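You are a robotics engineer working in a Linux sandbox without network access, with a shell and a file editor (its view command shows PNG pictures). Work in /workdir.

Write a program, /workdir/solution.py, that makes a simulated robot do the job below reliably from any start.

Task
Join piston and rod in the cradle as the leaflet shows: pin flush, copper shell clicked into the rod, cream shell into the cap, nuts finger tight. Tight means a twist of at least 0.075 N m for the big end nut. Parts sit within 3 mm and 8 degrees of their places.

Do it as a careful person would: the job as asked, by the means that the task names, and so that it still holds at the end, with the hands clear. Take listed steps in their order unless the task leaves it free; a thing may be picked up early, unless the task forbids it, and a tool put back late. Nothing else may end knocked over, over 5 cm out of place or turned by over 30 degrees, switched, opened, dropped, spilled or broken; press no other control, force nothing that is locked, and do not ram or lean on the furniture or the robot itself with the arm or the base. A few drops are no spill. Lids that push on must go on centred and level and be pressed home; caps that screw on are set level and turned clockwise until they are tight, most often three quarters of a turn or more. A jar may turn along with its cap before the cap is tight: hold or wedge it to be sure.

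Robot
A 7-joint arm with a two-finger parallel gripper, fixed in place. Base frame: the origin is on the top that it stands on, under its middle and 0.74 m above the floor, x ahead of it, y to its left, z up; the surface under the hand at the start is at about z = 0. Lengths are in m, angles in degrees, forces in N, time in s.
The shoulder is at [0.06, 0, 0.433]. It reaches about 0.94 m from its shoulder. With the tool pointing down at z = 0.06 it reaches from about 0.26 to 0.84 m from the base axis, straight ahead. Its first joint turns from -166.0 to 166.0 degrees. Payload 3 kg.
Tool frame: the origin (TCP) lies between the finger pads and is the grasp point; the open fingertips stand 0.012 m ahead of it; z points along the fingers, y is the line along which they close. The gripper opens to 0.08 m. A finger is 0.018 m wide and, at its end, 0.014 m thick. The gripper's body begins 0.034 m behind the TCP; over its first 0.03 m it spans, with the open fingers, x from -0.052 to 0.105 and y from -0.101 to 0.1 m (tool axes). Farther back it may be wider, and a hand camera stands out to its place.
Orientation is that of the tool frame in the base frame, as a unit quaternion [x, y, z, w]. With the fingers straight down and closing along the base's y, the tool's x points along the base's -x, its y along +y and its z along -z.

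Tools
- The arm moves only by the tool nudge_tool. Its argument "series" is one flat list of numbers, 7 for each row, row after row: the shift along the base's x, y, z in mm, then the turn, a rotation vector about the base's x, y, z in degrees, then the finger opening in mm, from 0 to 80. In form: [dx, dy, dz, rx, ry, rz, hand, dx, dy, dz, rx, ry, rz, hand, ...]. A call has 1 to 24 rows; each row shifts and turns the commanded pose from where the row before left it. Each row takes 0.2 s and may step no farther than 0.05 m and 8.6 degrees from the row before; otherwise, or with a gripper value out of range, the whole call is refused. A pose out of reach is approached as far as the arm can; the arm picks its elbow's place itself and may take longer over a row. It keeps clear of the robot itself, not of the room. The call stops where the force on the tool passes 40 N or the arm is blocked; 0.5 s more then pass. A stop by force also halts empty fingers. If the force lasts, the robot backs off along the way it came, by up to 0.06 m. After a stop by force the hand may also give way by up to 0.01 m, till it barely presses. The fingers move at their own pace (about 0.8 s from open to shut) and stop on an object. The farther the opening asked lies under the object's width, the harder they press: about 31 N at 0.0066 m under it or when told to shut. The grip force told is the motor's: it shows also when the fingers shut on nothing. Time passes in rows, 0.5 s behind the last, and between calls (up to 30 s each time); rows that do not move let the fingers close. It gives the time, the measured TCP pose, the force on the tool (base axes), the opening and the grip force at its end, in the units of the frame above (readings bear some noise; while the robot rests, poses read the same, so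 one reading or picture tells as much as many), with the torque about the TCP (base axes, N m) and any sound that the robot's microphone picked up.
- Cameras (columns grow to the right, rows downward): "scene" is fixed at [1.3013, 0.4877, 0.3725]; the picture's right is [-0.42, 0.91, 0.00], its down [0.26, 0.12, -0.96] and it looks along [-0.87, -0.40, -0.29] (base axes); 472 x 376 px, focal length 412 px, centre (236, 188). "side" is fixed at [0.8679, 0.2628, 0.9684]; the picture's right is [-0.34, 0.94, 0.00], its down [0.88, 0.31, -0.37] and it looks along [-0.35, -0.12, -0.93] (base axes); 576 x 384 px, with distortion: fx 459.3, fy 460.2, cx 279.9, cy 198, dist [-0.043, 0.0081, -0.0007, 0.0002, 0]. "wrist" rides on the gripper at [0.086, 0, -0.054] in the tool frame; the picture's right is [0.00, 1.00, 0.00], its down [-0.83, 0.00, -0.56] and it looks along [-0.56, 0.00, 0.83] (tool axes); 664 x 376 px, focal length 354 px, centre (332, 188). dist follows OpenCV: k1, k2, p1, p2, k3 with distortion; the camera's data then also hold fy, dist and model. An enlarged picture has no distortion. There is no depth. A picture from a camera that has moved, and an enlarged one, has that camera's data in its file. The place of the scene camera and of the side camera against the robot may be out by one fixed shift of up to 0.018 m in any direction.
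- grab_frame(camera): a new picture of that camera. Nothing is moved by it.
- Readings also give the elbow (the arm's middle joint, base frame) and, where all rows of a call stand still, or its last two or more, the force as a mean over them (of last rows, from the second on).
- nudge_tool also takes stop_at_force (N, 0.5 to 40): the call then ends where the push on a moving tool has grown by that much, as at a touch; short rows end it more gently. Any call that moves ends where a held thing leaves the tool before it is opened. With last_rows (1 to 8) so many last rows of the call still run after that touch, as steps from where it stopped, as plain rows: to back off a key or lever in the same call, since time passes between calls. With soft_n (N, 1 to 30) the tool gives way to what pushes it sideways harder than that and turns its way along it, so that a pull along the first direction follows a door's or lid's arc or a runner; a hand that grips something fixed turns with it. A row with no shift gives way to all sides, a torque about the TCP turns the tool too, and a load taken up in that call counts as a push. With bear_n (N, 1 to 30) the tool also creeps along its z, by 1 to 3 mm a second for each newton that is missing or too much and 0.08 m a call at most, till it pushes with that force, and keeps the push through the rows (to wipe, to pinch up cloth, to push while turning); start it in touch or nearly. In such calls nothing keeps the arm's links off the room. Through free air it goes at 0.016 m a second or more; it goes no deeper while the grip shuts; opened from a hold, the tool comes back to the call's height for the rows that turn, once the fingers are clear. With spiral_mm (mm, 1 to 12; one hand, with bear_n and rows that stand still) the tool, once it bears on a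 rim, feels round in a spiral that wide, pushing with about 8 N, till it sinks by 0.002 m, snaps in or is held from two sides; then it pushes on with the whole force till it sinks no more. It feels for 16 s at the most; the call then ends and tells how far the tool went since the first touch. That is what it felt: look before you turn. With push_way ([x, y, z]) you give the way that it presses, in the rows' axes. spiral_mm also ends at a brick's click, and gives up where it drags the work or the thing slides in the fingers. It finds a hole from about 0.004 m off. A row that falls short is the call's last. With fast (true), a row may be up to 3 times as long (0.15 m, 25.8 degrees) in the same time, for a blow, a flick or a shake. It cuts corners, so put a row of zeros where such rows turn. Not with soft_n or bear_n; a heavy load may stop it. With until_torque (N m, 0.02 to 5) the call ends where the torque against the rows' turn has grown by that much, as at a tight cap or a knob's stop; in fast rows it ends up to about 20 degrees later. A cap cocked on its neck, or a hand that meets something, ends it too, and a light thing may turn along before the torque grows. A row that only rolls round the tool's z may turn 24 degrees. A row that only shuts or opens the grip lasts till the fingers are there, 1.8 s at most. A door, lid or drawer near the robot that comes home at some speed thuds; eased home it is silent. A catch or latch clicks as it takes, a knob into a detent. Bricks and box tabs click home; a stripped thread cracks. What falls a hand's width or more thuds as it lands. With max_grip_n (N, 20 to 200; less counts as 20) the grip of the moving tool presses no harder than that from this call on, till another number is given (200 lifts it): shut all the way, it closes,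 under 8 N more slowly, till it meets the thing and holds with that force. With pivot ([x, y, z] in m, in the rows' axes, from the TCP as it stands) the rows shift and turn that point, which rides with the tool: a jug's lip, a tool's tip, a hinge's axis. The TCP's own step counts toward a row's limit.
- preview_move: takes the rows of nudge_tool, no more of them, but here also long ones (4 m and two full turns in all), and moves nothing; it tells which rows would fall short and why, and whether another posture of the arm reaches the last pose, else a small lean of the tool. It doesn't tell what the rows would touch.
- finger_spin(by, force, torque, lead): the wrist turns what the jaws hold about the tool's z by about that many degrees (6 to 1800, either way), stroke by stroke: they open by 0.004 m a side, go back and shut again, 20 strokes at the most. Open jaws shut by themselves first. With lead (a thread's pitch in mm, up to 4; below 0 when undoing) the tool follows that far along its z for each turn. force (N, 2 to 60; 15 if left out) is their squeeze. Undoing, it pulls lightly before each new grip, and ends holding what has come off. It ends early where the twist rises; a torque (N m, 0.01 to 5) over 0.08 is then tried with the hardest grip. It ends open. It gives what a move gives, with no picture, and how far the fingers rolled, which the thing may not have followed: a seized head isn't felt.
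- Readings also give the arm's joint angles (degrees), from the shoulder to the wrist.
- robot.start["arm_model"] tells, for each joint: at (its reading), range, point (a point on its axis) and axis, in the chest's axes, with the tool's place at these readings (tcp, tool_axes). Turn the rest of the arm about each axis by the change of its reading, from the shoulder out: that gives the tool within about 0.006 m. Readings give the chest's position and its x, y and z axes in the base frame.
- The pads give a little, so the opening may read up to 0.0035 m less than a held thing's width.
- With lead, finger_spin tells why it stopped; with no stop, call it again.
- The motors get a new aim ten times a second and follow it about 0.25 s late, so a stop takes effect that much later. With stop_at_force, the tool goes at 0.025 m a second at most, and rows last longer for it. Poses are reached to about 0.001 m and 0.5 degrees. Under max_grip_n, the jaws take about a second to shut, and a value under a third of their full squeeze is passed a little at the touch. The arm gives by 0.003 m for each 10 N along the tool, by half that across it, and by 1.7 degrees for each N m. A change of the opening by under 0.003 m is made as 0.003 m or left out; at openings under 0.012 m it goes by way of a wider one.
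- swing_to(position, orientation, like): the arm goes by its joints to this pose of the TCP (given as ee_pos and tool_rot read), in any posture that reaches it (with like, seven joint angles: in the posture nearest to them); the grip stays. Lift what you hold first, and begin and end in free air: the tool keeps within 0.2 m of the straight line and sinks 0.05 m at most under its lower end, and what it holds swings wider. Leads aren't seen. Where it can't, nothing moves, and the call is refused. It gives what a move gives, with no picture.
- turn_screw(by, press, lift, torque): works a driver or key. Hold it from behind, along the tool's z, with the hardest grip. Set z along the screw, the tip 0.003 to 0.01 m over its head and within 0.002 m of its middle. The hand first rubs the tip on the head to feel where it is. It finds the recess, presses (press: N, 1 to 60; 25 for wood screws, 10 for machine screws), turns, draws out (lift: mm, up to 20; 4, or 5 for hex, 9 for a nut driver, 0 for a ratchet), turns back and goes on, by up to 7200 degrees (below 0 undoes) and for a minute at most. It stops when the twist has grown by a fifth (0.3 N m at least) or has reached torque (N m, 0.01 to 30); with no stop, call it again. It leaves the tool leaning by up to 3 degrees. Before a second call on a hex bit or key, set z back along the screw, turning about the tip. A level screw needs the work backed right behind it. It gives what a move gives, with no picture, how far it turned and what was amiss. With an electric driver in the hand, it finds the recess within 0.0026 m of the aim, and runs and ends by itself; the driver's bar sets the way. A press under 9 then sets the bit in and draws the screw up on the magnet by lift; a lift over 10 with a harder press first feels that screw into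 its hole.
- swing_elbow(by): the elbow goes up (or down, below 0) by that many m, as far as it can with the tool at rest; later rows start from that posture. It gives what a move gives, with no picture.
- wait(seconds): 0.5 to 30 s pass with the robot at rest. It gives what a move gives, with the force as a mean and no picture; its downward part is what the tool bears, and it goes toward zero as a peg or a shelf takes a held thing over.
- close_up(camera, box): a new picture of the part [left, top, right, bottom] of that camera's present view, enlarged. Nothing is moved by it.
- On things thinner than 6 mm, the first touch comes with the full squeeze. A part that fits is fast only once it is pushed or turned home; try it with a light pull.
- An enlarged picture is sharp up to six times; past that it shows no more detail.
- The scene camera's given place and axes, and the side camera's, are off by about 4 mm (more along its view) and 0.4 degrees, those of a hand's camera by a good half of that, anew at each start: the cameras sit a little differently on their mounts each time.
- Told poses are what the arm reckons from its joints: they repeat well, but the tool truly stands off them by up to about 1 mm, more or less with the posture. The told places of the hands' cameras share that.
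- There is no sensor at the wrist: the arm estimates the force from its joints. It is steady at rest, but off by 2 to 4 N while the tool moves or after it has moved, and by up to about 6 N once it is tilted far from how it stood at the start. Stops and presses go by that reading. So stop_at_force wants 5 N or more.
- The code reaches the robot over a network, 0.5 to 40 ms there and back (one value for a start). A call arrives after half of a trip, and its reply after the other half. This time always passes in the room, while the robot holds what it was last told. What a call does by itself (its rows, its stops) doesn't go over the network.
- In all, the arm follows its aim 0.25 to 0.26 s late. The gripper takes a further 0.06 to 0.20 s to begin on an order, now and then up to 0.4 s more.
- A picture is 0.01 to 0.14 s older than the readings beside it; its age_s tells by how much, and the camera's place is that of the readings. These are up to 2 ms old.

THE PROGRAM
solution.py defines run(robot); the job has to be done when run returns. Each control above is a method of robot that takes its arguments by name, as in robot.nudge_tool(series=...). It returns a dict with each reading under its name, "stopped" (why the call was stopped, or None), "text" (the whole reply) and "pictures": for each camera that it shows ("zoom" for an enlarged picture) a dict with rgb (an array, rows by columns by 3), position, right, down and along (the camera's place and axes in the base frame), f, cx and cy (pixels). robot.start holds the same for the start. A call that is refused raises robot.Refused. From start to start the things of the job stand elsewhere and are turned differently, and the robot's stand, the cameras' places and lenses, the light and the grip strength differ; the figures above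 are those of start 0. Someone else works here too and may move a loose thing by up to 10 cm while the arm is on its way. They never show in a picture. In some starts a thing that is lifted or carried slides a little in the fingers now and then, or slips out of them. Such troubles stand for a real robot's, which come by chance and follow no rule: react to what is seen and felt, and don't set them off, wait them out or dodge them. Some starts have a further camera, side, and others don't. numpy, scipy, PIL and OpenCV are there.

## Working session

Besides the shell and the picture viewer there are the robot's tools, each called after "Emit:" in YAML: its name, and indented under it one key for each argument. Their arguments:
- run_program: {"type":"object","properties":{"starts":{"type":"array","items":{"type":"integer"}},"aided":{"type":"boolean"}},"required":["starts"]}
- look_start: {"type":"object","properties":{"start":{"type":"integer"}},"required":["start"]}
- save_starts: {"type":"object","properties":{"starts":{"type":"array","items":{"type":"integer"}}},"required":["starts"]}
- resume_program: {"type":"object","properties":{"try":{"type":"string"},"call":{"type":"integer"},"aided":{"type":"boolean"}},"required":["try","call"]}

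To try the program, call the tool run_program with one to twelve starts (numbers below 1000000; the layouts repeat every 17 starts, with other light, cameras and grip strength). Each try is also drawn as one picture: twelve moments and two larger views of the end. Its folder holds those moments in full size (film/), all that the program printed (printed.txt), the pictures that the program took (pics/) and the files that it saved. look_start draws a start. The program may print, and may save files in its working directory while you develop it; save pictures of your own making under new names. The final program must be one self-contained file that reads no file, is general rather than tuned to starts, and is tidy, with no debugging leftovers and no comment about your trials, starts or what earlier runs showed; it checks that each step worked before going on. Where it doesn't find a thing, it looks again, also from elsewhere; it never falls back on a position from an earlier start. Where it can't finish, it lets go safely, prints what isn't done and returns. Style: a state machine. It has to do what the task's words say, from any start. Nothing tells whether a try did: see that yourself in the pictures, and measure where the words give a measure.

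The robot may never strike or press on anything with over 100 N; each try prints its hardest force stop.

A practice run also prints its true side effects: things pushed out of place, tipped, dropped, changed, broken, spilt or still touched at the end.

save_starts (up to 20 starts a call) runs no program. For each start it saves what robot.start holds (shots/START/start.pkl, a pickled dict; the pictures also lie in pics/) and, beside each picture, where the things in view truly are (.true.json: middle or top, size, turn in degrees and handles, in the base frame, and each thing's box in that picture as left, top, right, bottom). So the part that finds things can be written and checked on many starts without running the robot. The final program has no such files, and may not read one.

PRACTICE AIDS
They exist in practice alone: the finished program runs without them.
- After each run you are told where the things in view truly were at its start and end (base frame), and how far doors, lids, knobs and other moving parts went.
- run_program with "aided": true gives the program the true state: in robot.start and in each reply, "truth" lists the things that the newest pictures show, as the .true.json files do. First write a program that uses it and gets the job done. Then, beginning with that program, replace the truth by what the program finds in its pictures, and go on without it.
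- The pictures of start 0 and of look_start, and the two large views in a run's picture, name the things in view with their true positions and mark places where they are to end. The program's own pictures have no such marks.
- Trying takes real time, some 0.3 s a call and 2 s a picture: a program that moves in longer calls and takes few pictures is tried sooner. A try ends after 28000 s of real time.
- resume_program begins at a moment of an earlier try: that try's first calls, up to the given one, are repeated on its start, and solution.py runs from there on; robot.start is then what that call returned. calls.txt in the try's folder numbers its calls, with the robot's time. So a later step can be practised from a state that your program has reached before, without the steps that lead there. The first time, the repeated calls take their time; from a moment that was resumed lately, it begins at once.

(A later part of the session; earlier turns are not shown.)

```bash
cd /workdir; cat src/b_models.py src/c_vision.py
```

```text
# ------------------------------------------------------------------------------------ models
# The cradle's frame has its origin on the table under the cup, x along the board and y toward
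# the post. A part's frame has x along its bore and z upward, as the part sits in the cradle.

BORE = turn(*[120 / np.sqrt(3)] * 3)            # lays a solid of revolution along x
BOARD_TOP, PLATE_TOP, CUP_FLOOR, TABLE_FRONT = 12.0, 24.0, 45.8, -235.0
PIN_HEIGHT, ROD_LENGTH, STUD_Y, STUD_TOP = 25.6, 104.8, 29.5, 134.2
CAP_HEIGHT, CAP_BACK, NUT_HEIGHT, PITCH, PIN_LENGTH = 19.6, 29.3, 13.4, 1.25, 54.0
ROD_LEAN = 7.0
PISTON_SEAT = shift(z=CUP_FLOOR)
ROD_SEAT = shift(z=CUP_FLOOR + PIN_HEIGHT) @ turn(x=-ROD_LEAN)

CRADLE = Shape([
    loft([[(x, y, z) for x, y in rounded_square(half, 7)] for half, z in [(80, 12), (80, 23.2), (79, 24.2)]]),
    block(-55, 55, -75, -60.8, 24.2, 24.3),
    lathe([(37.8, 45), (37.8, 53.9), (32.9, 53.9), (32, 52), (32, CUP_FLOOR)]),
    block(-11.8, 11.8, 56, 73.6, 24.2, 160.3),
    put(ROD_SEAT, block(-16.9, 16.9, 37.3, 48.3, 83.3, 99)),
    *[put(ROD_SEAT, prism([(s * 10.5, 37.3), (s * 10.5, 31), (s * 12.5, 28.6), (s * 15, 28.6), (s * 16.9, 31),
                           (s * 16.9, 37.3)], 83.3, 99)) for s in (1, -1)]])
PISTON = Shape([
    lathe([(30.8, 0.5), (30.8, 11.6)]),
    *twice(arc(27.9, 31, 11.6, 47.1, 46, 134, 11),
           put(shift(z=PIN_HEIGHT) @ BORE, tube(8.2, 12.45, 11.3, 26.3)),
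           block(18, 20.9, 11, 22, 11.6, 35.6), block(18, 20.9, -22, -11, 11.6, 35.6))])
ROD = Shape([
    put(BORE, tube(8.7, 12.3, -9.85, 9.85)),
    put(BORE, prism([(-8.5, 9), (8.5, 9), (14.45, 81), (-14.45, 81)], -6.5, 6.5)),
    put(shift(z=ROD_LENGTH) @ BORE, arc(21.65, 27.6, -10, 10, 180, 360)),
    *twice(block(-10, 10, 21.8, 36.5, 87.3, ROD_LENGTH),
           put(shift(y=STUD_Y), lathe([(3.7, ROD_LENGTH), (3.7, STUD_TOP - 1), (2.7, STUD_TOP)], n=16)))])
PIN = Shape([put(BORE, tube(4.3, 7.9, -26.8, 26.8))])
SHELL = Shape([put(BORE, arc(19.5, 21.5, -9.82, 9.82, 180, 360))])
CAP_SECTIONS = [(37.4, 0, CAP_HEIGHT), (21.65, 0, CAP_HEIGHT), (21.2, 4.4, CAP_HEIGHT), (19.4, 9.6, CAP_HEIGHT),
                (17.2, 13.1, 21.6), (14.7, 15.9, 23.4), (11.95, 18.05, 24.9), (11.9, 18.1, 29.3), (8.1, 20.1, 29.3),
                (4.1, 21.3, 29.3)]              # y, and the lowest and highest z there
CAP = Shape([
    loft([[(-10, y, low), (10, y, low), (10, y, high), (-10, y, high)]
          for y, low, high in [*CAP_SECTIONS, (0, 21.65, 29.3), *np.array(CAP_SECTIONS[::-1]) * [-1, 1, 1]]]),
    *twice(loft([[(4.6 * np.cos(a), max(STUD_Y + 4.6 * np.sin(a), inner), z) for a in np.arange(16) * np.pi / 8]
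                 for inner, z in [(27.6, 0), (0, CAP_HEIGHT)]]))],
    Boxes([[-10, 10, -y, y, 0, z] for y, z in [(37.4, CAP_HEIGHT), (18, 23.5), (12, CAP_BACK)]]))
NUT = Shape([lathe([(7.5, -5.7), (7.5, 5.7)], n=6), tube(4.3, 6.3, -NUT_HEIGHT / 2, NUT_HEIGHT / 2, 24)])

# The furniture of the job in the cradle's frame. The leaflet is allowed any place behind the board.
LEVEL = Boxes([[-1000, 1000, -1000, 1000, -100, 0]])
TABLE = Boxes([[-600, 600, TABLE_FRONT, 420, -100, 0]])
BOARD = Boxes([[-310, 310, -170, 130, 0, BOARD_TOP]])
RAILS = Boxes([[-310, -296, -160, 120, 12, 25], [296, 310, -160, 120, 12, 25]])
CHOCKS = Boxes([[215, 245, -4, 3, 12, 17], [215, 245, 17, 24, 12, 17]])
FIXTURE = (Boxes([[-80, 80, -80, 80, 12, 24.5], [-12, 12, 56, 74, 24, 161]])
           + sum((Boxes([[-38, 38, -16, 16, 24, 54]]).at(turn(z=a)) for a in (0, 45, 90, 135)), Boxes())
           + Boxes([[-17, 17, 37.3, 49, 83, 100], [-17, -10.5, 28, 38, 83, 100],
                    [10.5, 17, 28, 38, 83, 100]]).at(ROD_SEAT))
BOLTS = Boxes([[x - 7, x + 7, y - 7, y + 7, 24, 30] for x in (-69, 69) for y in (-69, 69)])
LABEL = Boxes([[-55, 55, -75, -61, 24, 27]])
BOARD_EDGES = Boxes([[-310, 310, -170, -169, 0, 14], [-310, 310, 129, 130, 0, 14]])
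CLUTTER = Boxes([[-500, 500, -250, 150, 0, 90]])       # where parts that are not yet found may stand
LEAFLET = Boxes([[-330, 330, 0, 330, -150, 0]]).at(shift(y=152) @ turn(x=54))

# The robot's stand and column in the base frame, and the hand in the tool's frame.
STAND = Boxes([[-210, 152, -132, 217, 68, 102], [-80, 130, -70, 70, 100, 520], [-200, -120, 150, 230, 100, 1200]])
HAND = Boxes([[-21, 21, -103, 103, -65, -34], [-32, 32, -104, 104, -112, -65], [-54, -30, -17, 17, -83, -42],
              [72, 108, -20, 20, -86, -48], [28, 80, -10, 10, -104, -74]])
WRIST = sum((Boxes([[-47, 47, -33, 33, -290, -110]]).at(turn(z=a)) for a in (0, 90)),
            Boxes([[-42, 42, -95, 108, -152, -110]]))
MOUNT = shift(85.7, 0, -54.8) @ turn(y=-34.24) @ turn(z=90)


def fingers(opening):
    """The boxes of both fingers at an opening in mm."""
    parts = [(6.3, 14.2, 8, 11.9), (8.1, 14.2, 8, 10.6), (8.9, 14.2, -5.5, 8.9), (10.5, 19, -14, -5.5),
             (10.5, 25, -34, -14)]
    finger = Boxes([[-half, half, opening / 2, opening / 2 + thick, z0, z1] for half, thick, z0, z1 in parts])
    return finger + finger.at(turn(z=180))


def fingertips(opening):
    """The shape of both fingertips, which tells where the camera sits on its mount."""
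    side = [(8.8, -5.5), (8.8, 8.6), (7.9, 10.5), (6, 11.8), (-6, 11.8), (-7.9, 10.5), (-8.8, 8.6), (-8.8, -5.5)]
    return Shape(twice(*[loft([[(x, opening / 2 + y, z) for x, z in side] for y in ends])
                         for ends in [(0, 9.3), (9.3, 14.2)]]))


# ------------------------------------------------------------------------------------ vision

CHANCE = 0.35       # the share of any outline that falls on edges in a busy picture


class View:
    """A picture with its camera's pose and the edges that it shows."""
    BINS = 12

    def __init__(self, picture, correction=np.eye(4)):
        axes = np.c_[picture['right'], picture['down'], picture['along']]
        self.told = pose(picture['position'], Rotation.from_matrix(axes).as_matrix())
        self.pose = self.nominal = self.told @ correction
        self.f, self.centre = picture['f'], np.array([picture['cx'], picture['cy']]) - 0.5
        self.tone = cv2.GaussianBlur(np.log(np.float32(picture['rgb']) + 20), (0, 0), 1.0)
        self.size = np.array(self.tone.shape[1::-1])
        self.hand = Boxes()
        dx, dy = (cv2.Sobel(self.tone, cv2.CV_32F, *order) / 8 for order in ((1, 0), (0, 1)))
        channel = np.argmax(dx ** 2 + dy ** 2, 2)[..., None]
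        dx, dy = (np.take_along_axis(d, channel, 2)[..., 0] for d in (dx, dy))
        self.noise = max(float(np.median(np.hypot(dx, dy))), 0.003)
        self.edges = cv2.Canny(np.int16(dx * 1e4), np.int16(dy * 1e4), self.noise * 2.5e4,
                               self.noise * 4.5e4, L2gradient=True) > 0
        self.facing, self.strength = np.arctan2(dy, dx)[self.edges], np.hypot(dx, dy)[self.edges] / self.noise
        self.distance = np.ones((self.BINS, *self.edges.shape), np.uint8)       # to edges, in quarter pixels
        for k, layer in enumerate(self.distance):
            layer[self.edges] = np.abs(np.sin(self.facing - k * np.pi / self.BINS)) > 0.3
            layer[:] = 4 * np.minimum(cv2.distanceTransform(layer, cv2.DIST_L2, 3), 63.75)

    @property
    def eye(self):
        return self.pose[:3, 3]

    def project(self, points):
        local = (points - self.eye) @ self.pose[:3, :3]
        return self.centre + self.f * local[..., :2] / np.maximum(local[..., 2:], 1e-3)

    def on_plane(self, pixels, height):
        """Where the rays of some pixels meet a level plane."""
        flat = (np.asarray(pixels) - self.centre) / self.f
        rays = np.concatenate([flat, np.ones_like(flat[..., :1])], -1) @ self.pose[:3, :3].T
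        return self.eye + rays * (height - self.eye[2]) / np.minimum(rays[..., 2:], -1e-3)

    def scale(self, point):
        """Pixels for each mm at a point."""
        return self.f * MM / max((point - self.eye) @ self.pose[:3, 2], 0.02)

    def inside(self, pixels):
        return ((pixels > 3) & (pixels < self.size - 4)).all(-1)

    def trace(self, points, directions):
        """The pixels of points on edges, and the edges' normals in the picture."""
        pixels = self.project(points)
        along = self.project(points + 1e-4 * directions) - pixels
        return pixels, unit(along[:, ::-1] * [1, -1] + 1e-12)

    def bins(self, normals):
        return np.round(np.arctan2(normals[:, 1], normals[:, 0]) * self.BINS / np.pi).astype(int) % self.BINS

    def visible(self, shape, T, others=(), count=500, creases=True):
        """The outline of a shape, in its own frame, as far as nothing hides it in this view."""
        points, directions = shape.outline(apply(inverse(T), self.eye), count, creases)
        world = apply(T, points)
        seen = self.inside(self.project(world)) & ~self.hand.at(self.pose).block(self.eye, world)
        for other, place in others:
            back = inverse(place)
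            seen &= ~other.hides(apply(back, self.eye), apply(back, world))
        return points[seen], directions[seen]

    def search(self, pixels, normals, reach):
        """How far along its normal the likeliest edge lies from each pixel, and how clear it is."""
        steps = np.arange(-int(2 * reach) - 3, int(2 * reach) + 4)
        profile = 0
        for aside in (-1.5, 0, 1.5):
            start = pixels + aside * normals[:, ::-1] * [1, -1]
            at = (start[:, None] + steps[:, None] * normals[:, None]).astype(np.float32)
            profile = profile + cv2.remap(self.tone, at, None, cv2.INTER_LINEAR, None, cv2.BORDER_REPLICATE) / 3
        slope = np.abs(profile[:, 2:] - profile[:, :-2]).max(2) / 2
        before, here, after = slope[:, :-2], slope[:, 1:-1], slope[:, 2:]
        clarity = np.clip((here / self.noise - 2) / 6, 0, 1) * ((here > before) & (here >= after))
        offset = steps[2:-2] + 0.5 * (before - after) / np.minimum(before - 2 * here + after, -1e-9)
        likely = np.sqrt(clarity) * here ** 0.25 * np.exp(-0.5 * (steps[2:-2] / reach) ** 2)
        best = np.arange(len(pixels)), likely.argmax(1)
        return np.where(clarity[best] > 0, offset[best], 0), clarity[best]


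def stitch(upper, lower):
    """Two pictures, one above the other and at the same exposure."""
    gain = np.float32(np.median((upper[-1] + 1.0) / (lower[0] + 1.0), axis=0))
    return np.vstack([upper / np.sqrt(gain), lower * np.sqrt(gain)])


def hits(shape, T, views, others=()):
    """For each visible point of a shape's outline, whether it lies on an edge of the pictures."""
    found = []
    for view in views:
        points, directions = view.visible(shape, T, others)
        pixels, normals = view.trace(apply(T, points), directions @ T[:3, :3].T)
        x, y = np.round(pixels).astype(int).T
        slack = max(1.5, 0.35 * view.scale(apply(T, shape.middle)))
        found += list(view.distance[view.bins(normals), y, x] <= 4 * slack)
    return np.array(found)


def agreement(shape, T, views, others=()):
    """The share of a shape's visible outline that the pictures bear out."""
    found = hits(shape, T, views, others)
    return found.sum() / max(len(found), 60 * len(views))


def evidence(shape, T, views, others=()):
    """How much more of a shape's outline the pictures bear out than chance would."""
    return (hits(shape, T, views, others) - CHANCE).sum()


def edge_equations(view, T, outline, reach):
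    """Weighted equations for the twist of a pose that brings an outline onto a picture's edges."""
    points, directions = outline
    world = apply(T, points)
    pixels, normals = view.trace(world, directions @ T[:3, :3].T)
    scale = view.scale(world.mean(0))
    reach = max(reach * scale, 1.5)
    offset, clarity = view.search(pixels, normals, reach)
    local = (world - view.eye) @ view.pose[:3, :3]
    pull = np.c_[normals, -(normals * local[:, :2]).sum(1) / local[:, 2]] * view.f / local[:, 2:]
    pull = pull @ view.pose[:3, :3].T
    weight = np.sqrt(clarity) / (1 + (offset / (0.6 * reach)) ** 2) / (1.0 + 0.3 * scale + 0.3 * reach)
    return world, pull * weight[:, None], offset * weight


def twist_rows(T, world, pull):
    """How a twist of the frame T moves points along their pull."""
    pull, arm = pull @ T[:3, :3], (world - T[:3, 3]) @ T[:3, :3]
    return np.c_[pull, np.cross(arm, pull)]


def spread(mm, degrees):
    """Standard deviations of a twist."""
    return np.r_[np.broadcast_to(mm, 3) * MM, np.radians(np.broadcast_to(degrees, 3))]


def refine(shape, T, views, doubt, reaches, others=(), anchors=(), sway=0.4, about=None):
    """Fit the pose of a shape to pictures, from a guess with the given doubt about a frame of the shape.

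    Each view may stand off its pose by about sway mm; anchors, things with known poses, tell how.
    Returns the pose; the views' poses are corrected in place.
    """
    deviation = np.r_[doubt, np.full(3 * len(views), sway * MM + 1e-9)]
    about = pose(shape.middle) if about is None else about
    state, guess = np.zeros(len(deviation)), T
    for view in views:
        view.pose = view.nominal
    for reach in reaches:
        things = [(shape, T), *anchors]
        outlines = [[view.visible(*thing, [*others, *things[:k], *things[k + 1:]], creases=reach < 0.8)
                     for k, thing in enumerate(things)] for view in views]
        for _ in range(2):
            normal, right = np.diag(deviation ** -2), -state / deviation ** 2
            for i, view in enumerate(views):
                for k, outline in enumerate(outlines[i]):
                    if len(outline[0]) < 8:
                        continue
                    place = things[k][1] if k else T
                    world, pull, offset = edge_equations(view, place, outline, min(reach, 1.0) if k else reach)
                    rows = np.zeros((len(pull), len(state)))
                    rows[:, 6 + 3 * i:9 + 3 * i] = -pull
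                    if k == 0:
                        rows[:, :6] = twist_rows(T @ about, world, pull)
                    normal, right = normal + rows.T @ rows, right + rows.T @ offset
            state = state + np.linalg.solve(normal, right)
            T = guess @ about @ twist(state[:6]) @ inverse(about)
            for i, view in enumerate(views):
                view.pose = moved(view.nominal, state[6 + 3 * i:9 + 3 * i])
    return T


def match(shape, guesses, view, radius, slack, level=True):
    """Slide each guessed pose over the picture by up to radius mm, on its level or across the view.

    Returns the poses, the best first.
    """
    scale = view.scale(apply(guesses[0], shape.middle))
    slack = max(slack * scale, 1.5)
    stride, span = max(int(slack), 1), int(radius * scale)
    steps = np.arange(-(span // stride), span // stride + 1) * stride
    pad = span + 1
    table = np.uint8(255 * np.exp(-0.5 * (np.arange(256) / 4 / slack) ** 2))
    merit = np.pad([cv2.LUT(layer, table) for layer in view.distance], [(0, 0), (pad, pad), (pad, pad)])
    slides = (steps[:, None] * merit.shape[2] + steps).ravel()
    results = []
    for T in guesses:
        eye = apply(inverse(T), view.eye)
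        points, directions = shape.sketch(eye) if len(guesses) > 80 else view.visible(shape, T, count=300)
        pixels, normals = view.trace(apply(T, points), directions @ T[:3, :3].T)
        seen = view.inside(pixels)
        x, y = np.round(pixels[seen]).astype(int).T + pad
        cells = np.ravel_multi_index((view.bins(normals[seen]), y, x), merit.shape)
        scores = merit.ravel()[cells[:, None] + slides].sum(0) / 255 - CHANCE * seen.sum()
        slide = steps[list(divmod(scores.argmax(), len(steps)))][::-1]
        middle = apply(T, shape.middle)
        if level:
            found = view.on_plane(view.project(middle) + slide, middle[2])
        else:
            found = middle + view.pose[:3, :2] @ slide * MM / view.scale(middle)
        results.append((scores.max(), moved(T, found - middle)))
    return [T for _, T in sorted(results, key=lambda result: -result[0])]


def calibrate(cradle, views, finger_view, tips):
    """Fit the camera's error on its mount and the cradle's pose to pictures of the cradle and the fingertips."""
    finger_view.pose = finger_view.told = MOUNT
    finger_view.hand = Boxes()
    sights = [(finger_view, tips, np.eye(4))] + [(view, CRADLE, cradle) for view in views]
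    slides = [T[:3, 3] - match(shape, [T], view, 14, 1.0, level=False)[0][:3, 3] for view, shape, T in sights]
    state = np.r_[np.zeros(12), np.ravel(slides)]
    deviation = np.r_[spread(3, 0.25), spread([20, 20, 1], [0.03, 0.03, 5]),
                      np.repeat([0.02] + [0.5] * len(views), 3) * MM]
    for reach in (1.5, 1.5, 1.5, 1, 1, 1, 0.7, 0.5, 0.3, 0.3):
        correction, place = twist(state[:6]), cradle @ twist(state[6:12])
        normal, right = np.diag(deviation ** -2), -state / deviation ** 2
        for i, (view, shape, T) in enumerate(sights):
            own, T = slice(12 + 3 * i, 15 + 3 * i), place if i else T
            view.pose = moved(view.told @ correction, state[own])
            world, pull, offset = edge_equations(view, T, view.visible(shape, T, (), 900, reach < 0.8), reach)
            rows = np.zeros((len(pull), len(state)))
            rows[:, :6], rows[:, own] = -twist_rows(view.pose, world, pull), -pull
            if i:
                rows[:, 6:12] = twist_rows(T, world, pull)
            normal, right = normal + rows.T @ rows, right + rows.T @ offset
        state = state + np.linalg.solve(normal, right)
    return twist(state[:6]), cradle @ twist(state[6:12])


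def peaks(field, width, count):
    """The pixels and heights of the highest peaks of a field."""
    rows, columns = np.nonzero((field > 0) & (field == cv2.dilate(field, np.ones((int(width) | 1,) * 2, np.uint8))))
    best = np.argsort(-field[rows, columns])[:count]
    return np.c_[columns, rows][best], field[rows, columns][best]


def green_spots(view, count=3):
    """The places at the height of the cradle's plate that are greenest against their surroundings."""
    green = view.tone[..., 1] - view.tone[..., 0]
    width = 50 * view.scale(view.on_plane(view.centre, 0))
    contrast = cv2.GaussianBlur(green, (0, 0), width) - cv2.GaussianBlur(green, (0, 0), 2 * width)
    return view.on_plane(peaks(contrast, 31, count)[0], PLATE_TOP * MM) * [1, 1, 0]


def busy_spots(view, chosen, radius, count):
    """The pixels round which the chosen edges of a picture run in most directions, and how busy it is there."""
    width, cell = 0.55 * radius / MM * view.scale(view.on_plane(view.centre, 0)), 4
    rows, columns = np.array(np.nonzero(view.edges)) // cell
    weights = chosen * np.clip(view.strength / 15, 0, 1)
    sums = np.zeros((*(view.size[::-1] // cell + 1), 3))
    np.add.at(sums, (rows, columns), weights[:, None] * np.cos(np.outer(view.facing, [0, 2, 2]) - [0, 0, np.pi / 2]))
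    sums = cv2.GaussianBlur(sums, (0, 0), width / cell, borderType=cv2.BORDER_CONSTANT)
    pixels, heights = peaks(sums[..., 0] - 0.75 * np.hypot(sums[..., 1], sums[..., 2]), 2 * width / cell, count)
    return (pixels + 0.5) * cell, heights * width / cell ** 2


def redness(view, T):
    """How much redder than blue a shell looks."""
    points = [(x, 20.5 * np.cos(a), -20.5 * np.sin(a)) for x in (-6, 0, 6) for a in np.linspace(0.2, np.pi - 0.2, 15)]
    x, y = np.clip(view.project(apply(T, np.array(points) * MM)), 0, view.size - 1).astype(int).T
    return np.median(view.tone[y, x, 0] - view.tone[y, x, 2])


def wobbles(shape):
    """Small turns about a shape's middle."""
    about = pose(shape.middle)
    return np.array([about @ turn(*a) @ inverse(about) for a in product((-7, -3.5, 0, 3.5, 7), repeat=3)])


def attitudes(shape, ups=None):
    """Poses about a shape's middle, turned all round each of some upward directions; by default, all that differ."""
    step = np.clip(0.22 / shape.radius, 3, 15)
    if ups is None:
        step, height = max(step, 10), np.linspace(-0.995, 0.995, 240)
        around = np.arange(len(height)) * np.pi * (3 - np.sqrt(5))
        ups = np.c_[np.sqrt(1 - height ** 2)[:, None] * np.c_[np.cos(around), np.sin(around)], height]
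        ups = ups[ups[:, 1] > 0]
    yaws = [turn(z=a) for a in np.arange(0, 360, step)]
    return np.concatenate([yaws @ (aligning(up, EZ) @ pose(-shape.middle)) for up in ups])
```

```bash
cd /workdir; cat src/g_hand.py src/i_job.py
```

```text
# ---------------------------------------------------------------------------------- handling

@dataclass
class Plan:
    cost: float
    grasp: Grasp
    pick_posture: np.ndarray
    path: list                  # poses of the part, from free air to where it is let go
    place_posture: np.ndarray
    tools: list                 # the tool's poses where it takes the part and where it lets go
    outcome: np.ndarray = None  # where a part that is only laid down will come to rest


def cheapest(picks):
    return min((cost for cost, _ in picks.values()), default=np.inf)


class Hand:
    """Picks parts up, carries them and lets them go."""
    STANDOFF = shift(z=-42)
    MAKESHIFTS = ([(10, 0, 0, 0)], [(0, 0, 16, 0), (0, 0, 0, 5)], [(0, 0, 32, 0)],
                  [(0, 0, a, 5) for a in (16, -16, 32, -32)])       # the pads' skew, and their shift aside in mm

    def __init__(self, arm, bench, sight):
        self.arm, self.bench, self.sight = arm, bench, sight
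        self.part = None
        self.plan = None
        self.hold = None        # the held part's pose in the tool's frame
        self.origin = None      # where the held part was taken from
        self.regrets = []       # poses of the tool in plans that failed

    def room(self, tools, opening, touched, without=()):
        """The room (mm) that the hand has at each pose; the fingers may meet the touched parts."""
        bench, tools = self.bench, np.reshape(tools, (-1, 4, 4))
        room = (HAND + WRIST).gap(tools, bench.obstacles(*without)) - 2
        free = room > 0
        tips, things = fingers(opening), bench.things(*touched, *without) + CHOCKS.at(bench.board)
        grazing = np.interp(tips.gap(tools[free], bench.supports()), [-1, -0.1, 0], [0, 3, 30])
        room[free] = np.min([room[free], 2 * tips.gap(tools[free], things) - 2, grazing], 0)
        return room

    def costs(self, paths, openings, touched, without=()):
        """What it costs to take the tool along each path, and the posture at each path's beginning."""
        if not len(paths):
            return np.zeros(0), np.zeros((0, 7))
        paths, openings = np.array(paths), np.array(openings)
        room, costs, postures = np.full(len(paths), 30.0), np.full(len(paths), np.inf), np.zeros((len(paths), 7))
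        for stage, opening in product(range(paths.shape[1])[::-1], set(openings)):
            live = (room > 0) & (openings == opening)
            room[live] = np.minimum(room[live], self.room(paths[live, stage], opening, touched, without))
        live = room > 0
        if live.any():
            arm, obstacles = self.arm.kinematics, self.bench.obstacles(*without)
            q, strain = arm.postures(paths[live, -1], obstacles)
            for stage in range(paths.shape[1] - 1)[::-1]:
                q, reached = arm.solve(paths[live, stage], q, ease=0.02)
                strain = np.where(reached, np.maximum(strain, arm.strain(q)), np.inf)
            costs[live], postures[live] = strain + 3 * np.exp(-room[live] / 4), q
        for T in self.regrets:
            unlike = (paths[:, -1, :3] - T[:3]) / [0.4, 0.4, 0.4, 0.02]
            costs += 3 * np.exp(-(unlike ** 2).sum((1, 2)))
        return costs, postures

    def picks(self, part, grasps):
        """The grasps by which a part can be taken from where it lies, each with its cost and posture."""
        stages = np.array([self.STANDOFF, shift(z=-20), shift()])
        paths = [part.pose @ grasp.taking @ stages for grasp in grasps]
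        costs, postures = self.costs(paths, [grasp.opening for grasp in grasps], [part])
        return {grasp: (cost + grasp.cost, q) for grasp, cost, q in zip(grasps, costs, postures) if np.isfinite(cost)}

    def any_picks(self, part):
        """All picks of a part; where it is hard to get at, those with the pads askew or to one side as well."""
        grasps = part.grasps + part.other_grasps
        picks = self.picks(part, grasps)
        for more, makeshifts in enumerate(self.MAKESHIFTS, 1):
            if cheapest(picks) > 2.5 + more:
                odd = [Grasp(grasp.tool @ shift(x=side * aside), grasp.width, grasp.cost + more, side * np.array(skew))
                       for grasp, (*skew, aside), side in product(grasps, makeshifts, (1, -1)) if grasp.width < 65]
                picks.update(self.picks(part, odd))
        return picks

    def plans(self, part, picks, options, hosts=(), batch=150):
        """Those of the options (grasp, path of the part, cost) that the arm can carry out, the cheap ones first."""
        options = sorted(((cost + picks[grasp][0], grasp, path) for grasp, path, cost in options if grasp in picks),
                         key=lambda option: option[0])
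        for first in range(0, len(options), batch):
            some = options[first:first + batch]
            tools = np.array([np.array(path) @ grasp.tool for _, grasp, path in some])
            tools = np.insert(tools, -1, tools[:, -1] @ self.STANDOFF, 1)       # the hand also has to get away
            costs, postures = self.costs(tools, [grasp.opening for _, grasp, _ in some], hosts, [part])
            plans = [Plan(cost + more + 0.05 * np.abs(picks[grasp][1] - q).sum(), grasp, picks[grasp][1], path, q,
                          [part.pose @ grasp.taking, path[-1] @ grasp.tool])
                     for (cost, grasp, path), more, q in zip(some, costs, postures) if np.isfinite(more)]
            yield from sorted(plans, key=lambda plan: plan.cost)

    def pick(self, part, plan):
        """Take a part by the plan's grasp, after a last look that it is still there, and lift it."""
        arm, grasp = self.arm, plan.grasp
        arm.travel(part.pose @ grasp.taking @ self.STANDOFF, plan.pick_posture, self.bench.obstacles())
        arm.set_grip(grasp.opening)
        view = arm.picture(part.middle, part.shape.radius + 0.01)
        seen = self.sight.track(part, [view], [part.pose], 3, spread(0.7, 0.7), reach=1, sway=0)
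        if seen.agreement < 0.45:
            raise Lost(part, 'has been moved')
        self.origin = moved(part.pose, apply(seen.pose, part.shape.middle) - part.middle + arm.drift(view))
        tool = self.origin @ grasp.taking
        arm.glide(tool @ shift(z=-28))
        if not arm.go(tool, step=2.5, stop_at_force=7) and apart(arm.pose, tool)[0] > 3.5:
            arm.glide(tool @ self.STANDOFF)
            raise Setback(f'the fingers met something on their way to the {part.name}')
        arm.set_grip(0)
        if not -5 < arm.opening - grasp.width < 2.5:
            arm.set_grip(grasp.opening)
            self.withdraw()
            raise Setback(f'the fingers did not get the {part.name}')
        self.part, self.plan, self.hold = part, plan, inverse(arm.pose) @ tool @ inverse(grasp.tool)
        self.hold[1, 3] = inverse(grasp.tool)[1, 3]
        self.feel()
        self.lift()

    def lift(self):
        """Raise the held part straight up until it is free, and then draw it a little back as well."""
        part, away = self.part, (18 * EZ - 12 * self.arm.pose[:3, 2]) * MM
        ways = [[moved(part.pose, rise * MM * EZ + share * away) for share in (0, 0.5, 1)] for rise in (12, 24, 36, 48)]
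        gaps = [part.shape.boxes.gap(way, self.bench.things(part)).min() for way in ways]
        self.move(*ways[np.argmax(np.greater(gaps, 2))][::2])

    def feel(self):
        """Make sure that the fingers still hold the part, and keep track of where it is."""
        part = self.part
        part.pose = self.arm.pose @ self.hold
        if self.arm.opening < self.plan.grasp.width - 5:
            self.part = None
            raise Lost(part, 'has slipped out of the fingers')

    def move(self, *path, **options):
        """Take the held part straight through free air."""
        try:
            self.arm.glide(*[T @ inverse(self.hold) for T in path], **options)
        finally:
            self.feel()

    def push(self, *path, force=6):
        """Take the held part along a path on which it may meet something; returns the mm left to its end."""
        self.arm.go(*[T @ inverse(self.hold) for T in path], step=2.5, stop_at_force=force)
        self.feel()
        return apart(self.part.pose, path[-1])[0]

    def carry(self, place, posture):
        """Take the held part to a place in free air."""
        bench, load = self.bench, self.part.shape.boxes.at(self.hold)
        try:
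            self.arm.travel(place @ inverse(self.hold), posture, bench.obstacles(self.part), load, bench.peril)
        finally:
            self.feel()

    def aim(self, hosts=(), ahead=0.0):
        """Measure how the part sits in the fingers, in one picture with the things that it is to meet."""
        arm, part = self.arm, self.part
        self.feel()
        view = arm.picture(part.middle, part.shape.radius + 0.008 + ahead)
        grip, ray = inverse(self.hold), unit(part.middle - view.eye) * MM
        strays = [moved(arm.pose @ turn(y=a) @ self.hold, ray * k) for a in range(-21, 22, 3) for k in range(-6, 7, 3)]
        doubt = spread([1.5, 0.4, 1.5], [0.5, 3, 0.5])
        seen = self.sight.track(part, [view], strays, 10, doubt, hosts=hosts, about=grip)
        if seen.agreement < 0.4:
            raise Setback(f'the {part.name} has shifted in the fingers')
        self.hold = inverse(arm.pose) @ seen.pose
        self.feel()

    def cramped(self, place, hosts=()):
        """Whether the hand would hit something with the held part in a place."""
        return self.room(place @ inverse(self.hold), self.plan.grasp.opening, hosts, [self.part])[0] <= -3

    def landing(self, place, tool):
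        """A place for the held part or, if it sits too crooked for that, where it comes with the tool as planned."""
        if not self.cramped(place):
            return place
        return max(tool @ self.hold, self.bench.rested(self.part.shape, tool @ self.hold), key=lambda T: T[2, 3])

    def set_down(self, place):
        """Lower the held part onto the bench and let it go."""
        self.push(moved(place, -EZ * 0.3 * MM), force=5)
        self.release(10)
        self.withdraw()

    def put_back(self):
        """Lay the held part down where it came from or, if there is no way there, right under the hand."""
        place = self.landing(self.origin, self.plan.tools[0])
        try:
            self.carry(moved(place, EZ * 0.03), self.plan.pick_posture)
        except Unreachable:
            place = self.bench.rested(self.part.shape, self.part.pose)
        self.set_down(place)

    def back_off(self):
        """Draw the empty hand back and up from among the things, feeling its way."""
        arm, back = self.arm, self.arm.pose @ shift(z=-25)
        if arm.pose[2, 3] < 0.3:
            arm.set_grip(arm.opening + 6)
            arm.go(back, step=5, stop_at_force=8)
            arm.go(moved(arm.aim, EZ * 0.06), step=5, stop_at_force=8)

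    def release(self, gap):
        self.arm.set_grip(self.plan.grasp.width + gap)
        self.part = None

    def withdraw(self, distance=40):
        self.arm.glide(self.arm.aim @ shift(z=-distance))

    def reach(self, paths, costs, opening, touched):
        """Bring the empty fingers to the beginning of the cheapest of some paths of the tool; returns that path."""
        more, postures = self.costs(paths, [opening] * len(paths), touched)
        best = np.argmin(more + costs + 0.1 * np.abs(postures - self.arm.q).sum(1))
        if not np.isfinite(more[best]):
            raise Setback(f'the fingers cannot get at the {touched[0].name}')
        self.arm.travel(paths[best][0], postures[best], self.bench.obstacles())
        self.arm.set_grip(opening)
        return paths[best]


# ------------------------------------------------------------------------------ state machine

class Job:
    """The states of the job; each does its work and returns the next one."""
    PATIENCE = 12               # rounds that one step of the leaflet may take

    def __init__(self, robot):
        self.arm, self.bench = Arm(robot), Bench()
        self.sight = Sight(self.arm, self.bench)
        self.hand = Hand(self.arm, self.bench, self.sight)
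        bench = self.bench
        self.steps = [SeatPiston(self, bench.piston, [bench.fixture]),
                      StandRod(self, bench.rod, [bench.piston, bench.fixture]),
                      InsertPin(self, bench.pin, [bench.piston, bench.rod]),
                      ClickShell(self, bench.copper, bench.rod, shift(z=ROD_LENGTH)),
                      ClickShell(self, bench.cream, bench.cap, turn(y=180)),
                      FitCap(self, bench.cap, [bench.rod]),
                      RunNut(self, bench.nuts[0], 1),
                      RunNut(self, bench.nuts[1], -1)]
        self.precautions = [Clear(step, step.part) for step in self.steps[2:]]
        self.task = self.plan = None
        self.fall = None        # a loose part that has just been lost, and its last pose
        self.oriented = False
        self.rounds = Counter()

    def run(self):
        state = self.orient
        while state:
            try:
                state = state()
            except Lost as loss:
                print(f'Setback: {loss}.')
                self.fall = None if loss.part.engaged else (loss.part, loss.part.pose)
                loss.part.pose, loss.part.engaged = None, False
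                state = self.recover
            except Setback as setback:
                print(f'Setback: {setback}.')
                self.hand.regrets += self.plan.tools if self.plan else []
                state = self.recover

    def undone(self):
        return [step for step in self.steps if not step.part.fitted]

    def orient(self):
        self.sight.find_cradle()
        self.sight.calibrate()
        self.oriented = True
        return self.choose

    def choose(self):
        self.plan = None
        if not self.undone():
            return self.review
        self.task = step = self.undone()[0]
        if self.fall:
            return self.trace_fall
        if self.bench.missing():
            return self.search
        if step.part is self.bench.rod and self.precautions:
            return self.make_room
        self.rounds[step] += 1
        if self.rounds[step] > self.PATIENCE:
            return self.leave
        if step.part.engaged:
            return self.check
        self.task, self.plan = step.prepare()
        return self.fetch

    def trace_fall(self):
        fall, self.fall = self.fall, None
        self.sight.search_perches(*fall)
        return self.choose

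    def search(self):
        """Find the missing parts; one that shows nowhere on the bench may have dropped into its seat."""
        if self.sight.survey():
            return self.choose
        step, missing = self.task, self.bench.missing()
        print(f'Setback: the {missing[0].name} is nowhere to be seen.')
        self.rounds['vain searches'] += 1
        if self.rounds['vain searches'] > 2:
            return self.leave
        if missing == [step.part] and step.seats():
            step.part.pose, step.part.engaged = step.seats()[0], True
            return self.check
        return self.search

    def make_room(self):
        precaution = self.precautions[0]
        self.rounds[precaution] += 1
        if self.rounds[precaution] > 3 or not precaution.needed():
            self.precautions.remove(precaution)
            return self.choose
        self.task, self.plan = precaution.prepare()
        return self.fetch

    def fetch(self):
        self.hand.pick(self.task.part, self.plan)
        self.hand.carry(self.plan.path[0], self.plan.place_posture)
        self.hand.aim()
        return self.fit

    def fit(self):
        self.task.fit(self.plan)
        return self.check

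    def check(self):
        self.task.check()
        self.task.finish()
        return self.choose

    def review(self):
        """Make sure that the later steps have not undone the first ones."""
        for step in self.steps[:3]:
            try:
                step.check()
            except Setback as setback:
                print(f'In doubt: {setback}.')
        return self.leave

    def recover(self):
        self.plan = None
        self.rounds['setbacks'] += 1
        if self.rounds['setbacks'] > 3 * self.PATIENCE:
            return self.leave
        if self.hand.part:
            self.hand.put_back()
        self.hand.back_off()
        if not self.oriented:
            return self.orient
        with suppress(Unreachable):
            self.sight.follow_cradle()
        return self.choose

    def leave(self):
        with suppress(Setback):
            if self.hand.part:
                self.hand.put_back()
        with suppress(Setback):
            if self.oriented:
                self.sight.retire()
        undone = ', '.join(step.part.name for step in self.undone())
        print(f'Not fitted: {undone}.' if undone else 'Piston and rod are joined.')


def run(robot):
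    Job(robot).run()
```

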